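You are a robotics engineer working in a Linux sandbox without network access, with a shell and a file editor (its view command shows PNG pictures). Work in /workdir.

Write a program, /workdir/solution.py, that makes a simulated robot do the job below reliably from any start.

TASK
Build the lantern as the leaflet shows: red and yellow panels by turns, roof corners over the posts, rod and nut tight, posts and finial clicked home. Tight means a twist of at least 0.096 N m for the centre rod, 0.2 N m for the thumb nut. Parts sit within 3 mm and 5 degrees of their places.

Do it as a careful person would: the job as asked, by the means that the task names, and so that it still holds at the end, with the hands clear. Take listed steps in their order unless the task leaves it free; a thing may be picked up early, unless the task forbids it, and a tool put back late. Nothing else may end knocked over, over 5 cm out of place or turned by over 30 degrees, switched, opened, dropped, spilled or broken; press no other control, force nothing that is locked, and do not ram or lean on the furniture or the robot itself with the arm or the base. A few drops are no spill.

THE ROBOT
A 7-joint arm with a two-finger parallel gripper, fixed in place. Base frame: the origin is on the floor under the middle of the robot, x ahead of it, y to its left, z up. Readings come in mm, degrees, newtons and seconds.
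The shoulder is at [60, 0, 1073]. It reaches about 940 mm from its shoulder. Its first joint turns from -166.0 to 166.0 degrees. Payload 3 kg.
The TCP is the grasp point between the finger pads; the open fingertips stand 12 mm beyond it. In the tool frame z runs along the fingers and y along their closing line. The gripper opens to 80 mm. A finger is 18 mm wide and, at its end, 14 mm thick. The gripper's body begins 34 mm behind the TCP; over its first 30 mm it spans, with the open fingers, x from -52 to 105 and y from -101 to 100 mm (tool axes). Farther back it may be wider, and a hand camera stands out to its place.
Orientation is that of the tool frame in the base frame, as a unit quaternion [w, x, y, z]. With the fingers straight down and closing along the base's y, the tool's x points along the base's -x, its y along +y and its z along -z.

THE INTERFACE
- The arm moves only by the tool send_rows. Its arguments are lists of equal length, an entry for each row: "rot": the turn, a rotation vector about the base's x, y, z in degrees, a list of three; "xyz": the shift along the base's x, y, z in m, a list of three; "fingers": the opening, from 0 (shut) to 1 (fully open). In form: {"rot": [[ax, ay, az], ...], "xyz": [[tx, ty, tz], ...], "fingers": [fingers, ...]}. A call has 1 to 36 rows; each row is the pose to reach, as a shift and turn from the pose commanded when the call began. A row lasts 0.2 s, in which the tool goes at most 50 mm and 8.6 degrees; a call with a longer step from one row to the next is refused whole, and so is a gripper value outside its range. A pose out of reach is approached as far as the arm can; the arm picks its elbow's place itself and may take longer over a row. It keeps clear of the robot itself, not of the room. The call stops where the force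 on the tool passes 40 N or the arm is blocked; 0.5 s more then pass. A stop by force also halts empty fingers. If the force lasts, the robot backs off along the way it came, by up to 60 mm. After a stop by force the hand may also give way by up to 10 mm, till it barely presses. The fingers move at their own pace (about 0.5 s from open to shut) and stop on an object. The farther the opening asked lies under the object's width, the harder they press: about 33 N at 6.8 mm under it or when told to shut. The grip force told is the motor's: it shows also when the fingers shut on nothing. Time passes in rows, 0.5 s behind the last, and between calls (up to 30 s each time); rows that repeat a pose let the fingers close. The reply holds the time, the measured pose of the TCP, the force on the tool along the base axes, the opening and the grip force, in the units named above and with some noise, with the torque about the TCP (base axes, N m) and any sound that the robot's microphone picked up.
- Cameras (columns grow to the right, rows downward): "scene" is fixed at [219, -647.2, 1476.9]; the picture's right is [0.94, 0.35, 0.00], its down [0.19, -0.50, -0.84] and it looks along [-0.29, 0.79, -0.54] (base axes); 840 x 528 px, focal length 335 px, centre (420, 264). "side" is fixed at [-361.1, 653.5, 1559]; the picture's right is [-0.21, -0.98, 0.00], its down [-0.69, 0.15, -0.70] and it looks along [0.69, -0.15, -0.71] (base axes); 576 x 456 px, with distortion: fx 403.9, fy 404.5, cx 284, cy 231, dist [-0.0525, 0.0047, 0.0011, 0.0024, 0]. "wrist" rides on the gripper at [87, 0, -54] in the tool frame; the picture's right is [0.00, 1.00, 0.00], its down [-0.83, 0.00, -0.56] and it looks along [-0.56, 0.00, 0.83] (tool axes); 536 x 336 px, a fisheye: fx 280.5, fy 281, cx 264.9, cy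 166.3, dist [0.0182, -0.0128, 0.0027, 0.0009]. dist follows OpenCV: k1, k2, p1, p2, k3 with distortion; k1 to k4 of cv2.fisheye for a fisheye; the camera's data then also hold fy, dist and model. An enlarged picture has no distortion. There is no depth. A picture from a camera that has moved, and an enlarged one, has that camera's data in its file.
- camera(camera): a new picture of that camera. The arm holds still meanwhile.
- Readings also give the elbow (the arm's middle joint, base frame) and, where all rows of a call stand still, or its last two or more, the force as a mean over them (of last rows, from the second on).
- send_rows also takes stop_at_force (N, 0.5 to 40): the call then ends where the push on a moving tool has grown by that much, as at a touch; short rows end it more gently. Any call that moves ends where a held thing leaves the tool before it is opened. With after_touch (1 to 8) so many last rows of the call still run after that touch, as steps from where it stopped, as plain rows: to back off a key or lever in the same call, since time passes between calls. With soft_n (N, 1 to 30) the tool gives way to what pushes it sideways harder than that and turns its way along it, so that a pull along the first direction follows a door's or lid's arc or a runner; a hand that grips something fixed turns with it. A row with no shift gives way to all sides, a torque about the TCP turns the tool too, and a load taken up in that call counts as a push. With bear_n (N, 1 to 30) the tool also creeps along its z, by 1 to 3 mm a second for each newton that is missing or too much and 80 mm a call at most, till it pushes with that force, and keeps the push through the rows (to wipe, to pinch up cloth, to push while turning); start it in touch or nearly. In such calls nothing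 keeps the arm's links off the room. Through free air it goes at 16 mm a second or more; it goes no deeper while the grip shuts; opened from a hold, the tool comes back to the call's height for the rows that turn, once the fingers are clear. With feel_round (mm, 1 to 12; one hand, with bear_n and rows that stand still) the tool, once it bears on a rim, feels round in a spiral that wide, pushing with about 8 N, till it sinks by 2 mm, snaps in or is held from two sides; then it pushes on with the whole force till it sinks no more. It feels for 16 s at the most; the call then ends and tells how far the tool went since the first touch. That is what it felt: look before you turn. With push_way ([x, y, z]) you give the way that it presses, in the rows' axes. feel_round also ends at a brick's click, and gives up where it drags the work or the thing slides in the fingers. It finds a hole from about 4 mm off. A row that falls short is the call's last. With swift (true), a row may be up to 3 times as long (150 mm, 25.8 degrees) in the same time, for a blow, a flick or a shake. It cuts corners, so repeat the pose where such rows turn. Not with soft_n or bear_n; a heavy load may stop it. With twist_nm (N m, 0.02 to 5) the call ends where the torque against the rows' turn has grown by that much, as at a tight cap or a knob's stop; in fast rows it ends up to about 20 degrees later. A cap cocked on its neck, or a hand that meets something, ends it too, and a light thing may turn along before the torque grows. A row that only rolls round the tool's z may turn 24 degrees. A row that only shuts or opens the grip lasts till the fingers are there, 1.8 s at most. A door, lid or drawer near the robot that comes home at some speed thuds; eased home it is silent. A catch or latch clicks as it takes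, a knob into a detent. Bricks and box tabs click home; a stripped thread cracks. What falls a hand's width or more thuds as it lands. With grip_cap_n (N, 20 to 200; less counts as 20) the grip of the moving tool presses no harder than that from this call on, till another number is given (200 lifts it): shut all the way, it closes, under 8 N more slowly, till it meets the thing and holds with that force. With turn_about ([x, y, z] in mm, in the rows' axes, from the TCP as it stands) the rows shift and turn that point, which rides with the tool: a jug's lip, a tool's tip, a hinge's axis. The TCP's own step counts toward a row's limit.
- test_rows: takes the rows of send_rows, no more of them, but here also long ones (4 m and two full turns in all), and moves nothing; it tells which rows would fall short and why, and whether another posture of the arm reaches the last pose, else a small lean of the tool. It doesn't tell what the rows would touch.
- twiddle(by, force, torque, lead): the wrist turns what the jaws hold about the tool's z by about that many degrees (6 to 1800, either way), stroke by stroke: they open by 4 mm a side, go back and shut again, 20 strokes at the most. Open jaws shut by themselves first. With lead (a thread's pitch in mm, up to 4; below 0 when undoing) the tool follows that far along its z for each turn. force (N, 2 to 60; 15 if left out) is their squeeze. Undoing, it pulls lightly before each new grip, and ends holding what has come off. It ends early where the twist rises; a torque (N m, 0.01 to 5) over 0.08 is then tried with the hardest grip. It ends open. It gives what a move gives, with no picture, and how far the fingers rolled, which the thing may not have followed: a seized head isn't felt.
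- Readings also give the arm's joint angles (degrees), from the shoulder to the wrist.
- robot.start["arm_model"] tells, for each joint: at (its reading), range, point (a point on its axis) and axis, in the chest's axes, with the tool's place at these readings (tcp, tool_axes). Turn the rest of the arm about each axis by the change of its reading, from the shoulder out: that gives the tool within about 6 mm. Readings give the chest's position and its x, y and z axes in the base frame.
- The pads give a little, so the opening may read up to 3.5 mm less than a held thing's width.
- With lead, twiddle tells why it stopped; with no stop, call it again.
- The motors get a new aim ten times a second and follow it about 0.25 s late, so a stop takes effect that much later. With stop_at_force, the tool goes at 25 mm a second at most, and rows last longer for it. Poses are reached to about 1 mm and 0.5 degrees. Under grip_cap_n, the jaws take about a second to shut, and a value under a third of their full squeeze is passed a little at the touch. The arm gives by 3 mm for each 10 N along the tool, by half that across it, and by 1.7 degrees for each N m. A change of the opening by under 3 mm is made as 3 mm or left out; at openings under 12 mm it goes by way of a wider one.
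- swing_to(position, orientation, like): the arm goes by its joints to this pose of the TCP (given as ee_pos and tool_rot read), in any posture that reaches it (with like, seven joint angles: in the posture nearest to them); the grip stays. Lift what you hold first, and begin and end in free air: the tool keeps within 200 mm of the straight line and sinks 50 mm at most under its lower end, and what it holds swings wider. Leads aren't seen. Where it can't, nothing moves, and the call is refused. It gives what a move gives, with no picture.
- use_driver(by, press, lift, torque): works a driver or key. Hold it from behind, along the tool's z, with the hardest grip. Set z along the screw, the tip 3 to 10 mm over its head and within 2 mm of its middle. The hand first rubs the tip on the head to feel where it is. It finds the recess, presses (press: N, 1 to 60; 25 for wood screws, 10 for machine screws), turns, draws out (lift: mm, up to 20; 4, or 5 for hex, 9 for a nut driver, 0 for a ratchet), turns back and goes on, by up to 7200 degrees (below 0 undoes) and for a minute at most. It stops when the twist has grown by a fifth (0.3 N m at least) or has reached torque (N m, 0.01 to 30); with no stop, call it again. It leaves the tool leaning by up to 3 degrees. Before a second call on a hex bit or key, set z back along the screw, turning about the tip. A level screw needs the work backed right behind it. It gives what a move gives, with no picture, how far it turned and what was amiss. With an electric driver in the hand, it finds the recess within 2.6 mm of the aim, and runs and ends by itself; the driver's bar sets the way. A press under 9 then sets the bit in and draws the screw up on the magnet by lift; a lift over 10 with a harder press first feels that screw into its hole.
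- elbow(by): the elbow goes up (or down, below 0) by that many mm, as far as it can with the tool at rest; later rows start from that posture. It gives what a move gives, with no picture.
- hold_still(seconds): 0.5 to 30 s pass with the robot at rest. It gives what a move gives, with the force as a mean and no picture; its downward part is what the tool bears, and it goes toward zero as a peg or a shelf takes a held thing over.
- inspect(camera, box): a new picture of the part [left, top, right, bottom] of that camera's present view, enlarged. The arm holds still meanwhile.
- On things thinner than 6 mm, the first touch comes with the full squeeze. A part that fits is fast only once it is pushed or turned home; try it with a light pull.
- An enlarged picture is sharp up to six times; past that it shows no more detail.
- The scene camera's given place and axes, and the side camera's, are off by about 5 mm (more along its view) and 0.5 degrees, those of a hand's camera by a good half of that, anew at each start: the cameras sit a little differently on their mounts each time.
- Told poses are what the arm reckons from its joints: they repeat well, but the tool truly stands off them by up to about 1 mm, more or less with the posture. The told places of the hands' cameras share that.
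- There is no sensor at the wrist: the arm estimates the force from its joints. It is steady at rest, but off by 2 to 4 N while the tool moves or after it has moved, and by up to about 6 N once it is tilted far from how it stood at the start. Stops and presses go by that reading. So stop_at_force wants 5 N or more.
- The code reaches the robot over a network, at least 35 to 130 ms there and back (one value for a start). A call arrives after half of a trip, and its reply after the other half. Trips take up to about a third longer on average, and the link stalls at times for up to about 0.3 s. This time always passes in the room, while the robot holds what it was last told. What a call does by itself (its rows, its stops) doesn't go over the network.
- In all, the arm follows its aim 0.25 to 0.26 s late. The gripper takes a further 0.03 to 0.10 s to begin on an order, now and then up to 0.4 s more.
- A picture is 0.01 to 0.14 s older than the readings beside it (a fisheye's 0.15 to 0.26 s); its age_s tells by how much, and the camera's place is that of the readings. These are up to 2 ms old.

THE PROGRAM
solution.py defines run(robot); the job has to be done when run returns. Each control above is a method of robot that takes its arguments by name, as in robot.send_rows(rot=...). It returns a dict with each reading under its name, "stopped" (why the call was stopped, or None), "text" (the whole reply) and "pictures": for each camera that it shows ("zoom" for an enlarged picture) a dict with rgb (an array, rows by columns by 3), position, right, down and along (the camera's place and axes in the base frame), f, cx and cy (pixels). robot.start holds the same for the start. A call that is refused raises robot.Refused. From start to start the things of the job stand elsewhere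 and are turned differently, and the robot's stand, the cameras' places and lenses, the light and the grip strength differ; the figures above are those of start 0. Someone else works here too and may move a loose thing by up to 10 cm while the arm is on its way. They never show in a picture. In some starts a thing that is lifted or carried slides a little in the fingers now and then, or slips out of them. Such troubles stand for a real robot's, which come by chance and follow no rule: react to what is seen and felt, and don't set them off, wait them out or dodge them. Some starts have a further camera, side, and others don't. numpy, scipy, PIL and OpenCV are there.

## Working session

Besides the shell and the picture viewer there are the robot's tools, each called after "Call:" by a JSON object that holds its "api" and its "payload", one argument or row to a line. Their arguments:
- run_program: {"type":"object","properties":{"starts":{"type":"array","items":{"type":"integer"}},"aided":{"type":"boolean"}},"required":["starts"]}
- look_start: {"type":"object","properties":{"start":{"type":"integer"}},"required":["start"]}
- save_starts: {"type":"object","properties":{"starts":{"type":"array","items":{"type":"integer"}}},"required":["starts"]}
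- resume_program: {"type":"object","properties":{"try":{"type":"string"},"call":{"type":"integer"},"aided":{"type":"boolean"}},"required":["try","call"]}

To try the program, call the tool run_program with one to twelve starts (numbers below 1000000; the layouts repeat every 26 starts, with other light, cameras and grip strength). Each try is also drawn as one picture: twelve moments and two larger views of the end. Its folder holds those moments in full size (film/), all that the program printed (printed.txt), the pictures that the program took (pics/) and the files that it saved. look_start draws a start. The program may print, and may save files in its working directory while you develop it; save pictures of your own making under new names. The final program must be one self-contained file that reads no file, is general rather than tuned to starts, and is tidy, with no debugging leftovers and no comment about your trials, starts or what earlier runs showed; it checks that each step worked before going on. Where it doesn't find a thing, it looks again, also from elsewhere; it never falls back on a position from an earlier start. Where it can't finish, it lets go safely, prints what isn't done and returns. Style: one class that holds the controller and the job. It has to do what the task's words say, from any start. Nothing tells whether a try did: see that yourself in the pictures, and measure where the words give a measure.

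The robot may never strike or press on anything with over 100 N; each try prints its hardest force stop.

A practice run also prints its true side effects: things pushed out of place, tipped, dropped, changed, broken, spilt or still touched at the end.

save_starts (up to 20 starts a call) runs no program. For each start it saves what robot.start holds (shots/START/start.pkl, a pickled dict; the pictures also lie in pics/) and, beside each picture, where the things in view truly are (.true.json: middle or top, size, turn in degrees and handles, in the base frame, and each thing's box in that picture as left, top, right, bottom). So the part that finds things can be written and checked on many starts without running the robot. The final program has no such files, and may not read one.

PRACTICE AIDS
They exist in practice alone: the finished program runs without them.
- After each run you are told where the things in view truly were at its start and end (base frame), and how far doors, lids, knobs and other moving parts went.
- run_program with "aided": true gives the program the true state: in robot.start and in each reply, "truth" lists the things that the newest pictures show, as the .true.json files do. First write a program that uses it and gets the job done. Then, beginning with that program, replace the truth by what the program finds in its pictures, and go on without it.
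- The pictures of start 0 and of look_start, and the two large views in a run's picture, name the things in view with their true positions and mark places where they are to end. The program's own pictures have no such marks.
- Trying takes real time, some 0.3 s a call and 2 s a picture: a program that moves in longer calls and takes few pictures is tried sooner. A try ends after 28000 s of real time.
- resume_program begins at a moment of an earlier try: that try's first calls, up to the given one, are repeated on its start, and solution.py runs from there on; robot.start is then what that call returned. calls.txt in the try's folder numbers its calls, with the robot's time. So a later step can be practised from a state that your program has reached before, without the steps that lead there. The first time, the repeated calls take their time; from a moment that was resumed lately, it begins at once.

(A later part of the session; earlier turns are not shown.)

View /workdir/v/a.png

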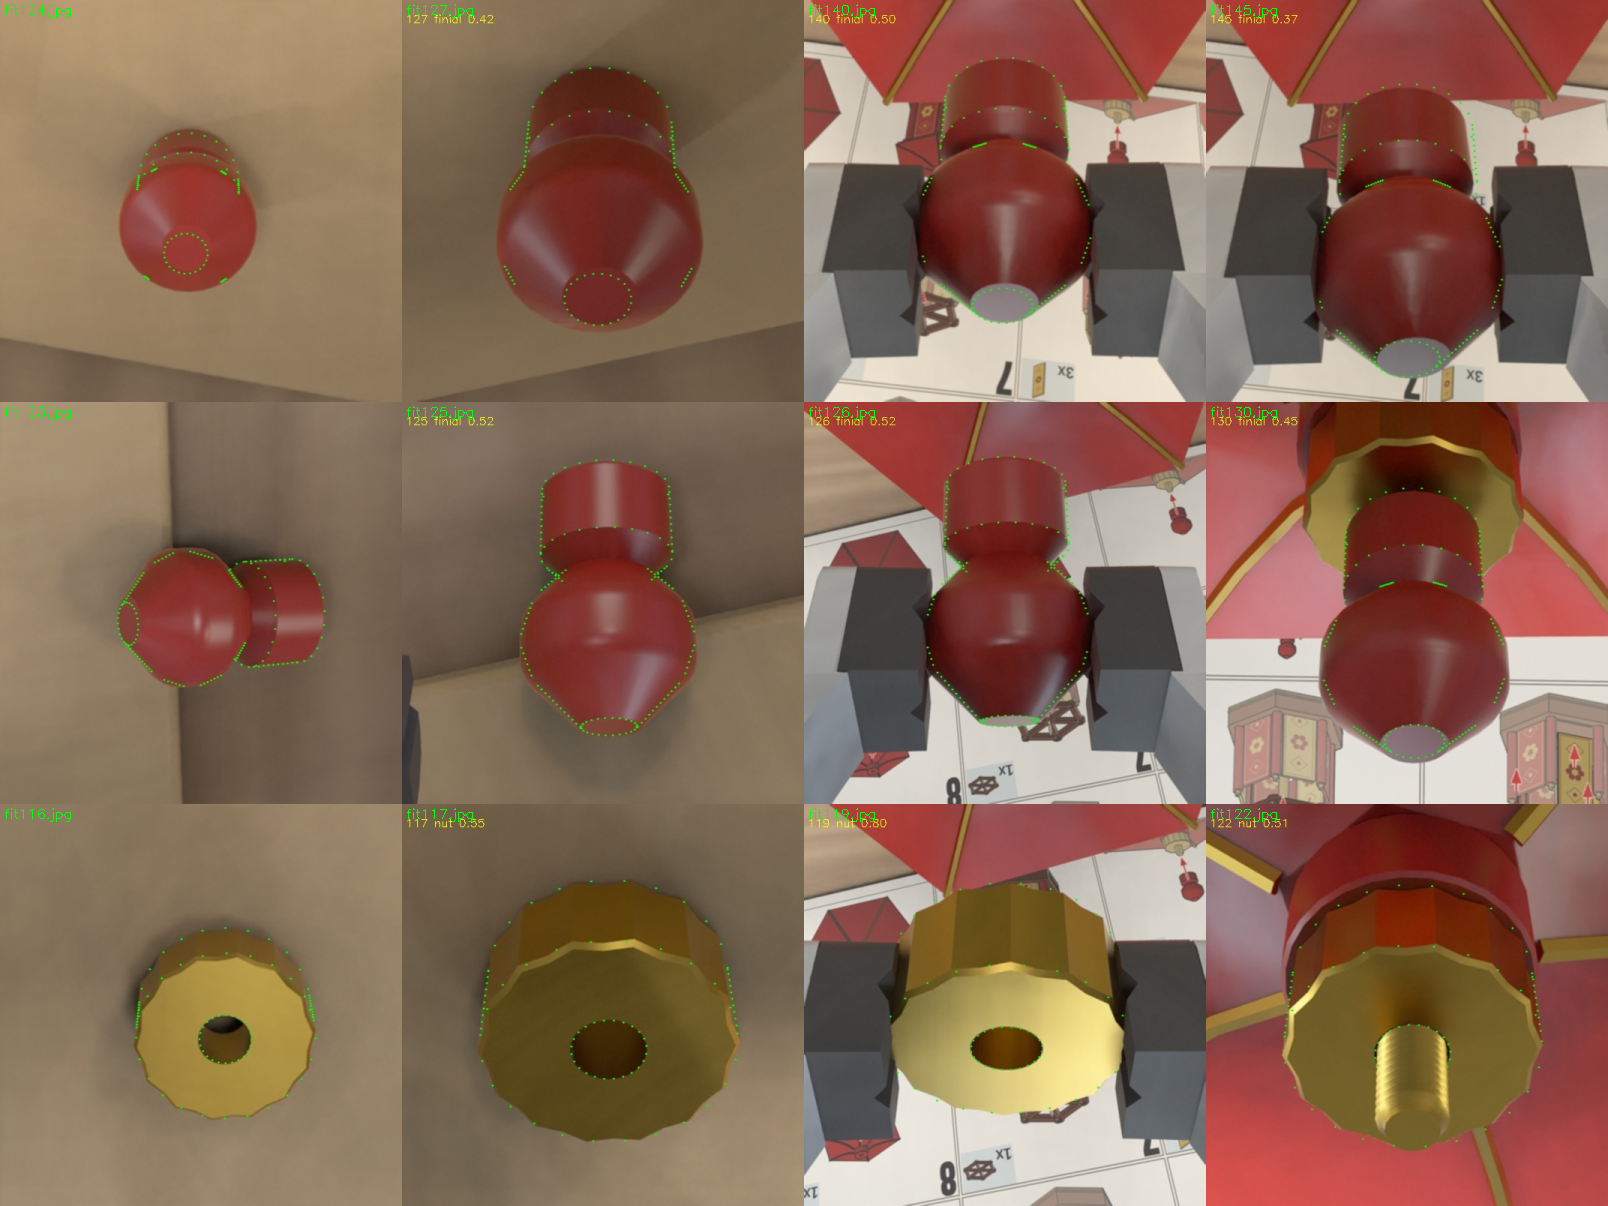

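```bash
cd /workdir && wc -l src/*.py && cat build.sh mk.sh sm lg
```

```text
  145 src/a_geo.py
   54 src/b2_handling.py
  148 src/b_shapes.py
  203 src/c_sight.py
  314 src/d_class.py
  117 src/e_job.py
  155 src/f_steps.py
  105 src/z_dev.py
 1241 total
cd /workdir && cat src/a_geo.py src/b_shapes.py src/b2_handling.py src/c_sight.py src/d_class.py src/e_job.py src/f_steps.py > lantern.py && python3 -m pyflakes lantern.py 2>/dev/null
cat lantern.py src/z_dev.py > dbg.py; python3 -c "import dbg"
# usage: mk.sh 'python code for run body'
cd /workdir && bash build.sh && { cat dbg.py; printf 'def run(robot):\n    %s\n' "${1:-devrun(robot)}"; } > solution.py
#!/usr/bin/env python3
import sys,re,glob
for d in sorted(sum([glob.glob('runs/%s*'%a) for a in sys.argv[1:]],[])):
    out=[]; 
    try: L=open(d+'/log.txt').read().split('\n')
    except OSError: print(d,'no log'); continue
    for l in L:
        if l.startswith('--- step'): w=l.split(); out.append('|%s%s'%(w[2],w[3][:2]))
        elif l.startswith(' entered'):
            n=len(re.findall('>',l)); 
            if n>1: out.append('t%d'%n)
        elif l.startswith(' not entered'): out.append('NOENTRY')
        elif l.startswith('!!'): out.append('<'+l[3:].replace('Trying again, as the ','')[:70]+'>')
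        elif 'left the tool' in l: out.append('SLIP'+l.split()[0])
        elif 'passed its limit' in l: out.append('FORCE'+l.split()[0])
        elif 'heard' in l and 'snap' not in l: out.append(l.split()[0]+re.search('heard: \w+',l).group(0))
        elif 'short' in l and 'test_rows' not in l: out.append('SHORT'+l.split()[0])
        elif l.startswith('== saved end'): out.append(' '.join(l.split()[3:10]))
    print(d[5:],' '.join(out).replace(' |','|'))
#!/bin/bash
# lg RUN step [step2]
awk -v a=$2 -v b=${3:-$2} '/^--- step/{n=$3} n>=a && n<=b' runs/$1/log.txt | grep -v ": stops so far: [0-9]*, the hardest at [0-9]* N$" | grep -v "^== saved" | sed 's/ -0\.0/ 0/g; s/ 0\.0/ 0/g; s/\[-\?0\.0 /[0 /g; s/  */ /g' | cut -c1-${W:-190}
```

```bash
cd /workdir && cat src/a_geo.py src/b_shapes.py src/b2_handling.py
```

```text
"""Builds the six-sided lantern of the leaflet.

The wrist camera finds every part by its colour and measures it by fitting its outline.
Each part is then picked, measured again in the fingers, fitted, and checked in its place.
Lengths are in mm and angles in degrees; a pose is a 4 x 4 matrix.
"""
from types import SimpleNamespace

import cv2
import numpy as np
from numpy.linalg import inv, norm
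from scipy.spatial.transform import Rotation

UP = np.array([0.0, 0.0, 1.0])


# ---------------------------------------------------------------- poses

def pose(at=(0, 0, 0), turn=(0, 0, 0)):
    """The pose at a place, turned by a rotation vector."""
    matrix = np.eye(4)
    matrix[:3, :3] = Rotation.from_rotvec(turn, degrees=True).as_matrix()
    matrix[:3, 3] = at
    return matrix


def turn_of(matrix):
    return Rotation.from_matrix(matrix[:3, :3]).as_rotvec(degrees=True)


def spin(angle):
    return pose(turn=(0, 0, angle))


def raised(matrix, height):
    return pose(height * UP) @ matrix


def moved(matrix, points):
    return np.asarray(points, float) @ matrix[:3, :3].T + matrix[:3, 3]


def unit(vector):
    return vector / (norm(vector, axis=-1, keepdims=True) + 1e-12)


def heading(angle):
    angle = np.radians(angle)
    return np.stack([np.cos(angle), np.sin(angle), np.zeros_like(angle)], -1)


def bearing(vector):
    return np.degrees(np.arctan2(vector[1], vector[0]))


def tilt_of(matrix):
    return np.degrees(np.arccos(np.clip(matrix[2, 2], -1, 1)))


def apart(one, other):
    """The level distance between two poses."""
    return norm(one[:2, 3] - other[:2, 3])


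def hand_pose(at, yaw=0, lean=0):
    """Fingers down, the camera looking along yaw; a lean above 0 lowers the camera's side."""
    return pose(at, (0, 0, yaw)) @ pose(turn=(0, 180 - lean, 0))


def grid(radius, step):
    """Level points that fill a circle round the origin."""
    points = np.stack(np.meshgrid(*[np.arange(-radius, radius + 1, step)] * 2, [0.0]), -1).reshape(-1, 3)
    return points[norm(points, axis=1) <= radius]


def ramp(value, low, high):
    return np.clip((value - low) / (high - low), 0, 1)


# ---------------------------------------------------------------- solids

def block(middle, size, turn=(0, 0, 0)):
    return pose(middle, turn), np.array(size) / 2, False


def drum(radius, low, high, at=(0, 0, 0)):
    return pose(at + UP * (low + high) / 2), np.array([radius, radius, (high - low) / 2]), True


def prism(radius, low, high):
    """A six-sided prism with a corner on x."""
    size = (radius, radius * 3 ** 0.5, high - low)
    return [block(UP * (low + high) / 2, size, (0, 0, angle)) for angle in (0, 60, 120)]


def placed(matrix, solids):
    return [(matrix @ frame, half, is_round) for frame, half, is_round in solids]


def distances(points, solids):
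    """How far each point lies outside the solids (below 0 inside)."""
    nearest = np.full(len(points), np.inf)
    for frame, half, is_round in solids:
        local = np.abs((points - frame[:3, 3]) @ frame[:3, :3])
        if is_round:
            over = np.stack([np.hypot(local[:, 0], local[:, 1]), local[:, 2]], 1) - half[1:]
        else:
            over = local - half
        gap = norm(np.maximum(over, 0), axis=1) + np.minimum(over.max(1), 0)
        nearest = np.minimum(nearest, gap)
    return nearest


def skin(solids, pitch):
    """Points spread over the faces of the solids."""
    points = []
    for frame, half, is_round in solids:
        steps = [np.linspace(-1, 1, int(2 * h / pitch) + 2) for h in half]
        mesh = np.stack(np.meshgrid(*steps), -1).reshape(-1, 3)
        mesh = mesh[np.abs(mesh).max(1) == 1]
        if is_round:
            mesh[:, :2] /= np.maximum(norm(mesh[:, :2], axis=1, keepdims=True), 1)
        points.append(moved(frame, mesh * half))
    return np.vstack(points)


def hidden(eye, points, solids):
    """Which points lie behind the solids, seen from the eye."""
    covered = np.zeros(len(points), bool)
    for frame, half, is_round in solids:
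        half = half - 0.3
        start = (points - frame[:3, 3]) @ frame[:3, :3]
        way = (eye - points) @ frame[:3, :3] + 1e-9
        ends = (-half - start) / way, (half - start) / way
        enter, leave = np.minimum(*ends).max(1), np.maximum(*ends).min(1)
        if is_round:
            speed = (way[:, :2] ** 2).sum(1)
            middle = -(start * way)[:, :2].sum(1) / speed
            miss = ((start + middle[:, None] * way)[:, :2] ** 2).sum(1)
            chord = np.sqrt(np.maximum(half[0] ** 2 - miss, 0) / speed)
            enter, leave = np.maximum(enter, middle - chord), np.minimum(leave, middle + chord)
        covered |= np.maximum(enter, 0) < np.minimum(leave, 1)
    return covered


# ---------------------------------------------------------------- the hand and the parts

BASE_HEIGHT = 34.0
TRAY_HEIGHT = 8.0
SOCKET_CIRCLE = 78.0
GROOVE_CIRCLE = 67.55
CORNERS = range(0, 360, 60)
ROW = np.array([(0, y, 0) for y in range(-125, 126, 50)], float)

PALM = [block((0, 0, -49), (38, 202, 26)), block((0, 0, -88), (48, 202, 54)),
        block((-41, 0, -66), (24, 40, 36)), block((92, 0, -69), (26, 28, 24), (0, -34, 0)),
        block((55, 0, -85), (62, 12, 10), (0, -24, 0))]
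ARM_SKIN = np.vstack([skin(PALM, 6), skin([block((0, 0, -135), (76, 190, 40)), drum(50, -270, -115)], 14)])


def fingers(opening):
    return [solid for side in (-1, 1) for solid in (
        block((0, side * (opening / 2 + 7.3), 1), (18, 14.6, 21)),
        block((0, side * (opening / 2 + 13), -23), (21, 26, 28)))]


def hand_skin(opening):
    return np.vstack([ARM_SKIN, skin(fingers(opening), 5)])


def line(start, end, pitch=4.0):
    """Points along an edge, each with the edge's direction."""
    start, end = np.array(start, float), np.array(end, float)
    count = max(2, int(norm(end - start) / pitch))
    share = (np.arange(count)[:, None] + 0.5) / count
    return np.hstack([start + share * (end - start), np.tile(unit(end - start), (count, 1))])


def ring(radius, height, at=(0, 0, 0), angles=np.arange(7.5, 360, 15)):
    return np.hstack([at + radius * heading(angles) + height * UP, heading(angles + 90)])


def loop(corners, pitch=4.0):
    return np.vstack([line(a, b, pitch) for a, b in zip(corners, np.roll(corners, -1, 0))])


def shifted_edges(matrix, edges):
    return np.hstack([moved(matrix, edges[:, :3]), edges[:, 3:] @ matrix[:3, :3].T])


def sixfold(edges):
    return np.vstack([shifted_edges(spin(angle), np.vstack(edges)) for angle in CORNERS])


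def shape(colour, spins, solids=(), edges=(), profile=(), rims=(), rack=()):
    """A part's model, its foot at the origin. It looks the same when turned about z by any of
    the spins. A turned part gives its profile as (radius, height) and the indices of crisp rims."""
    spans = [(r0, h0, r1, h1, np.zeros(3)) for (r0, h0), (r1, h1) in zip(profile, profile[1:]) if h1 - h0 >= 1]
    solids = [*solids, *(drum(min(r0, r1), h0, h1) for r0, h0, r1, h1, _ in spans)]
    points = skin(solids, 7)
    low, high = points.min(0), points.max(0)
    border = np.array([22, 22, 0])
    cloud = np.random.default_rng(0).uniform(low - border, high + border, (20000, 3))
    cloud = cloud[distances(cloud, rack) > 0]
    beside = distances(cloud * (1, 1, 0), solids)
    return SimpleNamespace(
        colour=colour, spins=spins, solids=solids, spans=spans, skin=points, rack=rack,
        edges=np.vstack([*edges, *(ring(*profile[k]) for k in rims)]),
        inside=cloud[distances(cloud, solids) < -1][:96], around=cloud[(beside > 8) & (beside < 22)][:96],
        middle=(low + high) / 2, radius=norm(points - (low + high) / 2, axis=1).max())


def combined(parts, colour="", spins=(0,), rack=()):
    """One model of several upright parts, each given as its model and its pose."""
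    whole = shape(colour, spins, [solid for model, where in parts for solid in placed(where, model.solids)],
                  [shifted_edges(where, model.edges) for model, where in parts], rack=rack)
    whole.spans = [(*span[:4], where[:3, 3]) for model, where in parts for span in model.spans]
    return whole


def base_shape():
    groove = [(GROOVE_CIRCLE + x, y, BASE_HEIGHT) for x, y in ((-2.3, -28.5), (2.3, -28.5), (2.3, 28.5), (-2.3, 28.5))]
    side = line(98 * heading(0) + BASE_HEIGHT * UP, 98 * heading(60) + BASE_HEIGHT * UP, 8)
    socket = ring(7.75, BASE_HEIGHT, (SOCKET_CIRCLE, 0, 0))
    return shape("wood", CORNERS, prism(98, 0, BASE_HEIGHT), [sixfold([side, socket, loop(moved(spin(30), groove), 6)])])


def frame_shape():
    solids = [block(5 * UP, (156, 10.5, 10), (0, 0, a)) for a in CORNERS[:3]] + [drum(14, 0, 10)]
    for a in CORNERS:
        solids += [block(GROOVE_CIRCLE * heading(a + 30) + 5 * UP, (14, 78, 10), (0, 0, a + 30)),
                   drum(12, 0, 10, SOCKET_CIRCLE * heading(a))]
    corner = (SOCKET_CIRCLE, 0, 0)
    edges = [ring(5.8, 10, corner), ring(12, 10, corner, np.linspace(-70, 70, 8))]
    for side in (-1, 1):
        bar = moved(spin(30), [(GROOVE_CIRCLE + 7 * side, y, 10) for y in (-25, 25)])
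        edges += [line(*bar, 5), line((18, 5.25 * side, 10), (60, 5.25 * side, 10), 5)]
    return shape("wood", CORNERS, solids, [sixfold(edges), ring(5.5, 10)])


def roof_shape():
    solids = prism(104, 0, 7) + prism(75, 7, 13) + prism(50, 13, 21) + prism(30, 21, 30)
    eave = line(104 * heading(0) + 7 * UP, 104 * heading(60) + 7 * UP, 5)
    return shape("red", CORNERS, solids, [sixfold([eave]), ring(4.5, 48)], [(16, 34), (16, 48)], [1])


def panel_shape(colour):
    edges = [loop([(x, y, z) for x, z in ((-28, 0), (28, 0), (28, 132), (-28, 132))]) for y in (-2, 2)]
    edges += [line((x, -2, z), (x, 2, z)) for x in (-28, 28) for z in (0, 132)]
    return shape(colour, (0, 180), [block(66 * UP, (56, 4, 132))], edges)


def leaflet_shape():
    corners = [(0, -210, 0), (300, -210, 0), (300, 210, 0), (0, 210, 0)]
    return shape("pale", (0,), [block((150, 0, -2), (300, 420, 4))], [loop(corners, 10)])


ROUND = range(0, 360, 15)
SHAPES = {
    "base": base_shape(),
    "rod": shape("brass", ROUND, edges=[ring(8.5, 0), ring(8.1, 10), ring(3.9, 177.5)], rims=[2, 5],
                 profile=[(8, 0), (8, 106.5), (5.2, 112.5), (3.8, 112.5), (3.9, 198), (3, 200)], rack=[block(14 * UP, (44, 44, 28))]),
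    "lamp": shape("pale", ROUND, edges=[ring(9.4, 74.5)], profile=[(19, 0), (19, 18), (18, 18), (18, 74.5)], rims=[0, 1, 3]),
    "post": shape("red", ROUND, profile=[(7.5, 0), (7.5, 134), (4, 134), (4, 141.5), (2, 144)], rims=[0, 1, 3]),
    "red panel": panel_shape("red"),
    "yellow panel": panel_shape("yellow"),
    "frame": frame_shape(),
    "roof": roof_shape(),
    "nut": shape("brass", ROUND, edges=[ring(4.3, 13)], profile=[(14.7, 0), (14.7, 12.5)], rims=[0, 1]),
    "finial": shape("red", ROUND, edges=[ring(4.2, 0)], rims=[0, 1, 6],
                    profile=[(9, 0), (9, 10), (6, 13), (10, 17), (11.5, 22), (9.8, 26.5), (3.5, 33)]),
    "leaflet": leaflet_shape(),
}
SHAPES["post row"] = combined([(SHAPES["post"], pose(place)) for place in ROW], "red", (0, 180),
                              [block(10.5 * UP, (40, 290, 21))])
SHAPES["panel row"] = combined([(SHAPES["red panel"], pose(place)) for place in ROW], "red or yellow", (0, 180),
                               [block(10 * UP, (76, 290, 20))])


def outline(model, eye):
    """The model's edges and, where it is turned, its contour from an eye in the model's axes. Each has
    an anchor that it moves with: a contour's lies on the axis, as a width is a poor measure of distance."""
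    edges, anchors = [model.edges], [model.edges[:, :3]]
    for r0, h0, r1, h1, foot in model.spans:
        toward = (eye - foot) * (1, 1, 0)
        cosine = (r0 + (r1 - r0) * (eye[2] - foot[2] - h0) / (h1 - h0)) / (norm(toward) + 1e-9)
        for side in (-1, 1) if abs(cosine) < 1 else ():
            out = unit(cosine * toward + side * np.sqrt(1 - cosine ** 2) * np.cross(UP, toward))
            edges.append(line(foot + r0 * out + h0 * UP, foot + r1 * out + h1 * UP, np.clip((h1 - h0) / 10, 0.7, 3)))
            anchors.append(foot * (1, 1, 0) + edges[-1][:, :3] * UP)
    return np.hstack([np.vstack(edges), np.vstack(anchors)])




def handling(width, grasps, hover, gates, pitch, guides=("base",), spare=14, lift=30, aside=0, wobble=0.1,
             twist=0.0, clicks=False):
    """How a kind of part is taken and fitted.

    width: between the fingers; spare: the opening beyond that; grasps: (cost, the tool's pose on the part);
    lift: to get it free; wobble: its tilt as laid out; guides: the built parts that show its seat;
    aside: how far it has to be held out of their way; hover: above its seat, clear of them;
    gates: heights that it only gets below once it is in line; pitch: between tries at a gate, along
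    and across the fingers; twist: the torque that makes it tight; clicks: whether it clicks home."""
    return SimpleNamespace(**locals())


def axial_grasps(height, leans, back=0, cost=0.1):
    return [(cost * abs(lean), hand_pose(height * UP, 0, lean) @ pose(-back * UP)) for lean in leans]


PANEL_GRASPS = [(0.1 * abs(lean), hand_pose((-np.sign(lean) * 13, 0, 124), 0, lean)) for lean in (-32, -24, 24, 32)]
PANEL_HANDLING = handling(4, PANEL_GRASPS, 30, [14.5], (1.0, 0.8), wobble=0.7)
HANDLING = {
    "rod": handling(8, axial_grasps(180, (0, 6, 12), cost=0.5), 30, [9.8], (1.2, 1.0), lift=36, wobble=0.7, twist=0.096),
    "lamp": handling(36, axial_grasps(65, (55, -64), 3), 212, [194, 103], (3, 3), spare=18, wobble=0),
    "post": handling(15, axial_grasps(122, (0, 10, 20, 30, 38, -10, -20, -30)), 35, [14.5], (1.5, 1.0),
                     spare=12, wobble=0.7, clicks=True),
    "red panel": PANEL_HANDLING,
    "yellow panel": PANEL_HANDLING,
    "frame": handling(10.5, [(0, hand_pose((40, 0, 12)))], 96, [80, 6], (1.5, 1.5), ("post", "rod"), aside=170),
    "roof": handling(30.5, [(0, hand_pose(46 * UP, yaw)) for yaw in (0, 30)], 86, [35.5, 12.5], (0.7, 0.7),
                     ("frame", "rod"), spare=18, aside=270),
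    "nut": handling(29, axial_grasps(14.5, (0,)), 40, [22], (0.6, 0.6), ("roof", "rod"), twist=0.2),
    "finial": handling(23, axial_grasps(22, (0, 20, -20, 38, -38, 48, -48, 58, -58), 6), 30, [8.5], (0.7, 0.7),
                       ("roof", "rod", "nut"), clicks=True),
}

# The leaflet's steps: each kind of part and its seats on the base.
GROOVE = pose((GROOVE_CIRCLE, 0, 16), (0, 0, 90))
STEPS = [
    ("rod", [pose(BASE_HEIGHT * UP)]),
    ("lamp", [pose(BASE_HEIGHT * UP)]),
    ("post", [pose(SOCKET_CIRCLE * heading(angle) + 16 * UP) for angle in CORNERS]),
    ("red panel", [spin(angle) @ GROOVE for angle in (30, 150, 270)]),
    ("yellow panel", [spin(angle) @ GROOVE for angle in (90, 210, 330)]),
    ("frame", [pose(150.4 * UP)]),
    ("roof", [pose(160.7 * UP)]),
    ("nut", [pose(208.7 * UP)]),
    ("finial", [pose(221.7 * UP)]),
]
THREAD_LEAD = 1.25
THREAD_LENGTH = 7.5
NEAR_TRIES = np.vstack([(0, 0, 0), heading(np.array([0, 180, 60, 240, 120, 300])),
                        2 * heading(np.array([0, 180])), 1.8 * heading(np.array([30, 210, 150, 330, 90, 270]))])
```

```bash
cd /workdir && cat src/c_sight.py
```

```text
# ---------------------------------------------------------------- pictures

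LENS = pose((87, 0, -54.3), (0, -34.21, 0)) @ spin(90)


def project(view, points):
    """The pixels at which a view shows the points."""
    x, y, z = np.moveaxis((points - view.camera[:3, 3]) @ view.camera[:3, :3], -1, 0)
    if view.fisheye is None:
        scale = 1 / np.maximum(z, 1.0)
    else:
        off_axis = np.hypot(x, y) + 1e-9
        angle = np.arctan2(off_axis, z)
        scale = angle * np.polyval([*view.fisheye[::-1], 1], angle ** 2) / off_axis
    return np.stack([x * scale, y * scale], -1) * view.focal + view.centre


def within(view, pixels, border=3):
    return ((pixels > border) & (pixels < np.array(view.image.shape[1::-1]) - 1 - border)).all(-1)


def sample(image, pixels):
    """The image's values at a table of pixels."""
    pixels = pixels.astype(np.float32)
    return cv2.remap(image, pixels[..., 0], pixels[..., 1], cv2.INTER_LINEAR, borderMode=cv2.BORDER_REPLICATE)


def tint(image):
    """Redness and yellowness, free of brightness."""
    level = np.log(image + 4)
    return level[..., :2] - level[..., 1:]


def likeness(views, colour, masked=()):
    """Each view with how well its pixels match a colour, from 0 to 1; -1 on the fingers and the masked solids."""
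    maps = []
    for view in views:
        red, yellow = np.moveaxis(tint(view.image) - view.cast, -1, 0)
        matches = {
            "red": ramp(red, 0.45, 0.7) * ramp(red - yellow, 0, 0.25),
            "brass": ramp(yellow, 0.55, 0.85) * ramp(yellow - red, 0.1, 0.3),
            "yellow": ramp(yellow, 0.42, 0.55) * ramp(yellow - red, 0.15, 0.3) * ramp(yellow, 1.3, 1.0),
            "wood": ramp(red, 0.26, 0.34) * ramp(red, 0.8, 0.62) * ramp(yellow, 0.52, 0.4),
            "pale": ramp(red + yellow, 0.48, 0.36) * ramp(view.image[..., 1], 45, 70),
            "warm": ramp(red + yellow, 0.3, 0.4),
        }
        match = np.max([matches[name] for name in colour.split(" or ")], 0).astype(np.float32)
        for solid in [*view.hand[:4], *masked]:
            pixels = np.clip(project(view, skin([solid], 20)), -9999, 9999)
            cv2.fillConvexPoly(match, cv2.convexHull(pixels.round().astype(np.int32)), -1)
        maps.append((view, match))
    return maps


def colour_share(maps, points):
    """For each row of points, their mean likeness, lessened where they were hardly seen."""
    total = seen = 0
    for view, match in maps:
        pixels = project(view, points)
        column, row = np.moveaxis(np.clip(pixels + 0.5, 0, np.array(match.shape[::-1]) - 1).astype(int), -1, 0)
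        value = np.where(within(view, pixels), match[row, column], -1)
        total, seen = total + np.maximum(value, 0).sum(-1), seen + (value >= 0).sum(-1)
    return total / np.maximum(seen, 0.4 * len(maps) * points.shape[-2])


def contrasts(level):
    """Colour levels weighted so that a change of hue counts for more than a shadow."""
    shade = level.mean(-1, keepdims=True)
    return np.concatenate([0.77 * shade, 2.45 * (level - shade)], -1)


def doubled(x, y):
    """A direction at twice its angle, so that opposite directions are the same."""
    return np.stack([x * x - y * y, 2 * x * y], -1)


def edge_field(image):
    """For each pixel, the doubled direction across the edge there, as long as the edge is clear."""
    down, across = np.gradient(contrasts(np.log(image + 12)), axis=(0, 1))
    strength = np.sqrt((down ** 2 + across ** 2).sum(2, keepdims=True)) + 1e-6
    return (doubled(across, down).sum(2) / (strength * (strength + 0.08))).astype(np.float32)


def nearest_edges(view, pixels, normals, reach):
    """For each expected edge, the offset of the edge that the view shows and the trust in it."""
    offsets = np.arange(-reach - 1, reach + 1.1, 0.5)
    across = pixels[:, None] + offsets[:, None] * normals[:, None]
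    along = normals[:, None, ::-1] * (1, -1)
    values = sum(sample(view.image, across + step * along) for step in (-1.5, 0, 1.5)) / 3
    slope = values[:, 2:] - values[:, :-2]
    steepness, contrast = norm(slope, axis=2), norm(contrasts(slope / (values[:, 1:-1] + 12)), axis=2)[:, 1:-1]
    before, here, after, offsets = steepness[:, :-2], steepness[:, 1:-1], steepness[:, 2:], offsets[2:-2]
    merit = np.sqrt(contrast) * np.exp(-0.8 * (offsets / reach) ** 2) * ((here >= before) & (here > after))
    best = np.arange(len(merit)), merit.argmax(1)
    fine = 0.25 * (before - after)[best] / np.minimum((before - 2 * here + after)[best], -1e-6)
    return offsets[best[1]] + np.clip(fine, -0.5, 0.5), ramp(contrast[best], 0.02, 0.07) * (merit[best] > 0)


def rough_matches(sights, count):
    """A few moves, in units of their spread, that put much of the outline on edges. Random moves are
    tried; the best that differ are then each improved by ever finer ones."""
    dice = np.random.default_rng(0)
    motions = np.concatenate([sight[3] for sight in sights], 1)
    typical = np.percentile(norm(motions, axis=(0, 2)), 70)

    def merits(moves, share):
        total, flat = 0, moves.reshape(-1, count)
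        for view, pixels, normals, motion in sights:
            field = cv2.GaussianBlur(view.edges, (0, 0), np.clip(share * typical / 8, 0.5, 8))
            total = total + np.tensordot(sample(field, pixels + np.tensordot(flat, motion, 1)), doubled(*normals.T), 2)
        return (total / motions.shape[1] - 0.001 * (flat ** 2).sum(1)).reshape(moves.shape[:-1])

    moves = dice.normal(size=(2000, count)) * dice.uniform(0.2, 1.2, (2000, 1))
    moves, best = moves[np.argsort(-merits(moves, 1))[:400]], []
    while len(best) < 8 and len(moves):
        best.append(moves[0])
        moves = moves[norm(np.tensordot(moves - moves[0], motions, 1), axis=2).max(1) > 0.5 * typical]
    best = np.array(best)
    for share in (0.3, 0.15, 0.07):
        moves = best[:, None] + share * dice.normal(size=(len(best), 80, count)) * np.linspace(0, 1.3, 80)[:, None]
        merit = merits(moves, share)
        best = moves[np.arange(len(best)), merit.argmax(1)]
    return best[np.argsort(-merit.max(1))]


def fit_outline(views, model, start, spread, about=None, others=(), mount_spread=(0,) * 6):
    """Moves a model until its outline lies on the edges that the views show.

    spread: how far off the start may be, as a shift and a turn in the axes of the pose `about`.
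    others: solids that may hide it. mount_spread: the same for the camera on its mount.
    Gives the pose, the share of the outline that is seen, the share of that which lies on edges
    (support), and the camera's correction."""
    about = pose(start[:3, 3]) if about is None else about
    ways = np.diag(np.array([*spread, *mount_spread], float))
    ways = ways[ways.any(1)]

    def where(state):
        return about @ pose(state[:3], state[3:6]) @ inv(about) @ start

    def shown(state, view, points):
        mount = view.camera @ pose(state[6:9], state[9:]) @ inv(view.camera)
        return project(view, moved(inv(mount) @ where(state), points))

    def sights_at(state):
        """For each view: the pixels of the visible outline, its normals, and how each way moves it."""
        sights, part = [], where(state)
        for view in views:
            eye = view.camera[:3, 3]
            edges = outline(model, moved(inv(part), eye))
            edges = edges[within(view, shown(state, view, edges[:, :3]))]
            edges = edges[~hidden(eye, moved(part, edges[:, :3]), [*placed(part, model.solids), *view.hand, *others])]
            if len(edges):
                pixels, anchors = shown(state, view, edges[:, :3]), shown(state, view, edges[:, 6:])
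                normals = unit(shown(state, view, edges[:, :3] + 0.2 * edges[:, 3:6]) - pixels)[:, ::-1] * (-1, 1)
                motion = np.array([(shown(state + way / 100, view, edges[:, 6:]) - anchors) * 100 for way in ways])
                sights.append((view, pixels, normals, motion))
        return sights if sum(len(sight[1]) for sight in sights) >= 12 else []

    def polished(move):
        """The move refined by robust least squares, and the share of the outline that then lies on edges."""
        for reach in (4, 3):
            sights = sights_at(move @ ways)
            if not sights:
                return move, 0.0
            slopes = np.hstack([(motion * normals).sum(2) for *_, normals, motion in sights])
            miss, trust = np.hstack([nearest_edges(*sight[:3], reach) for sight in sights])
            step = np.zeros(len(ways))
            for _ in range(6):
                weighted = slopes * trust / (1 + (miss - step @ slopes) ** 2) ** 2 / 4
                step = np.linalg.solve(weighted @ slopes.T + np.eye(len(ways)), weighted @ miss - move)
            move = move + step
        return move, np.mean((np.abs(miss - step @ slopes) < 1.2) & (trust > 0.3))

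    sights = sights_at(np.zeros(12))
    tries = [polished(move) for move in [np.zeros(len(ways)), *rough_matches(sights, len(ways))[:4]]] if sights else []
    move, _ = max(tries, key=lambda entry: entry[1] - 0.004 * entry[0] @ entry[0], default=(np.zeros(len(ways)), 0))
    move, support = polished(move)
    state = move @ ways
    seen = max((len(sight[1]) for sight in sights), default=0) / len(outline(model, 1000 * heading(0)))
    return SimpleNamespace(pose=where(state), support=support, seen=seen, mount=pose(state[6:9], state[9:]))


def colour_places(maps, model, rests, places, count):
    """The poses, each a rest shifted to one of the places, that best match the model's colour."""
    scored = []
    for rest in rests:
        kept, inside, around = places, moved(rest, model.inside), moved(rest, model.around)
        for points, limit in ((3, 8000), (12, 1500), (96, 300)):
            share = colour_share(maps, kept[:, None] + inside[:points])
            if points > 3:
                share -= 0.8 * colour_share(maps, kept[:, None] + around[:points])
            best = np.argsort(-share)[:limit]
            kept, share = kept[best], share[best]
        scored += [(value, place, rest) for value, place in zip(share, kept) if value > 0.08]
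    chosen, spacing, ends = [], 0.6 * min(model.radius, 40), [0 * UP, 2 * model.middle]
    for _, place, rest in sorted(scored, key=lambda entry: -entry[0]):
        candidate = rest.copy()
        candidate[:3, 3] += place
        if len(chosen) < count and all(norm(moved(candidate - other, ends), axis=1).max() > spacing for other in chosen):
            chosen.append(candidate)
    return chosen
```

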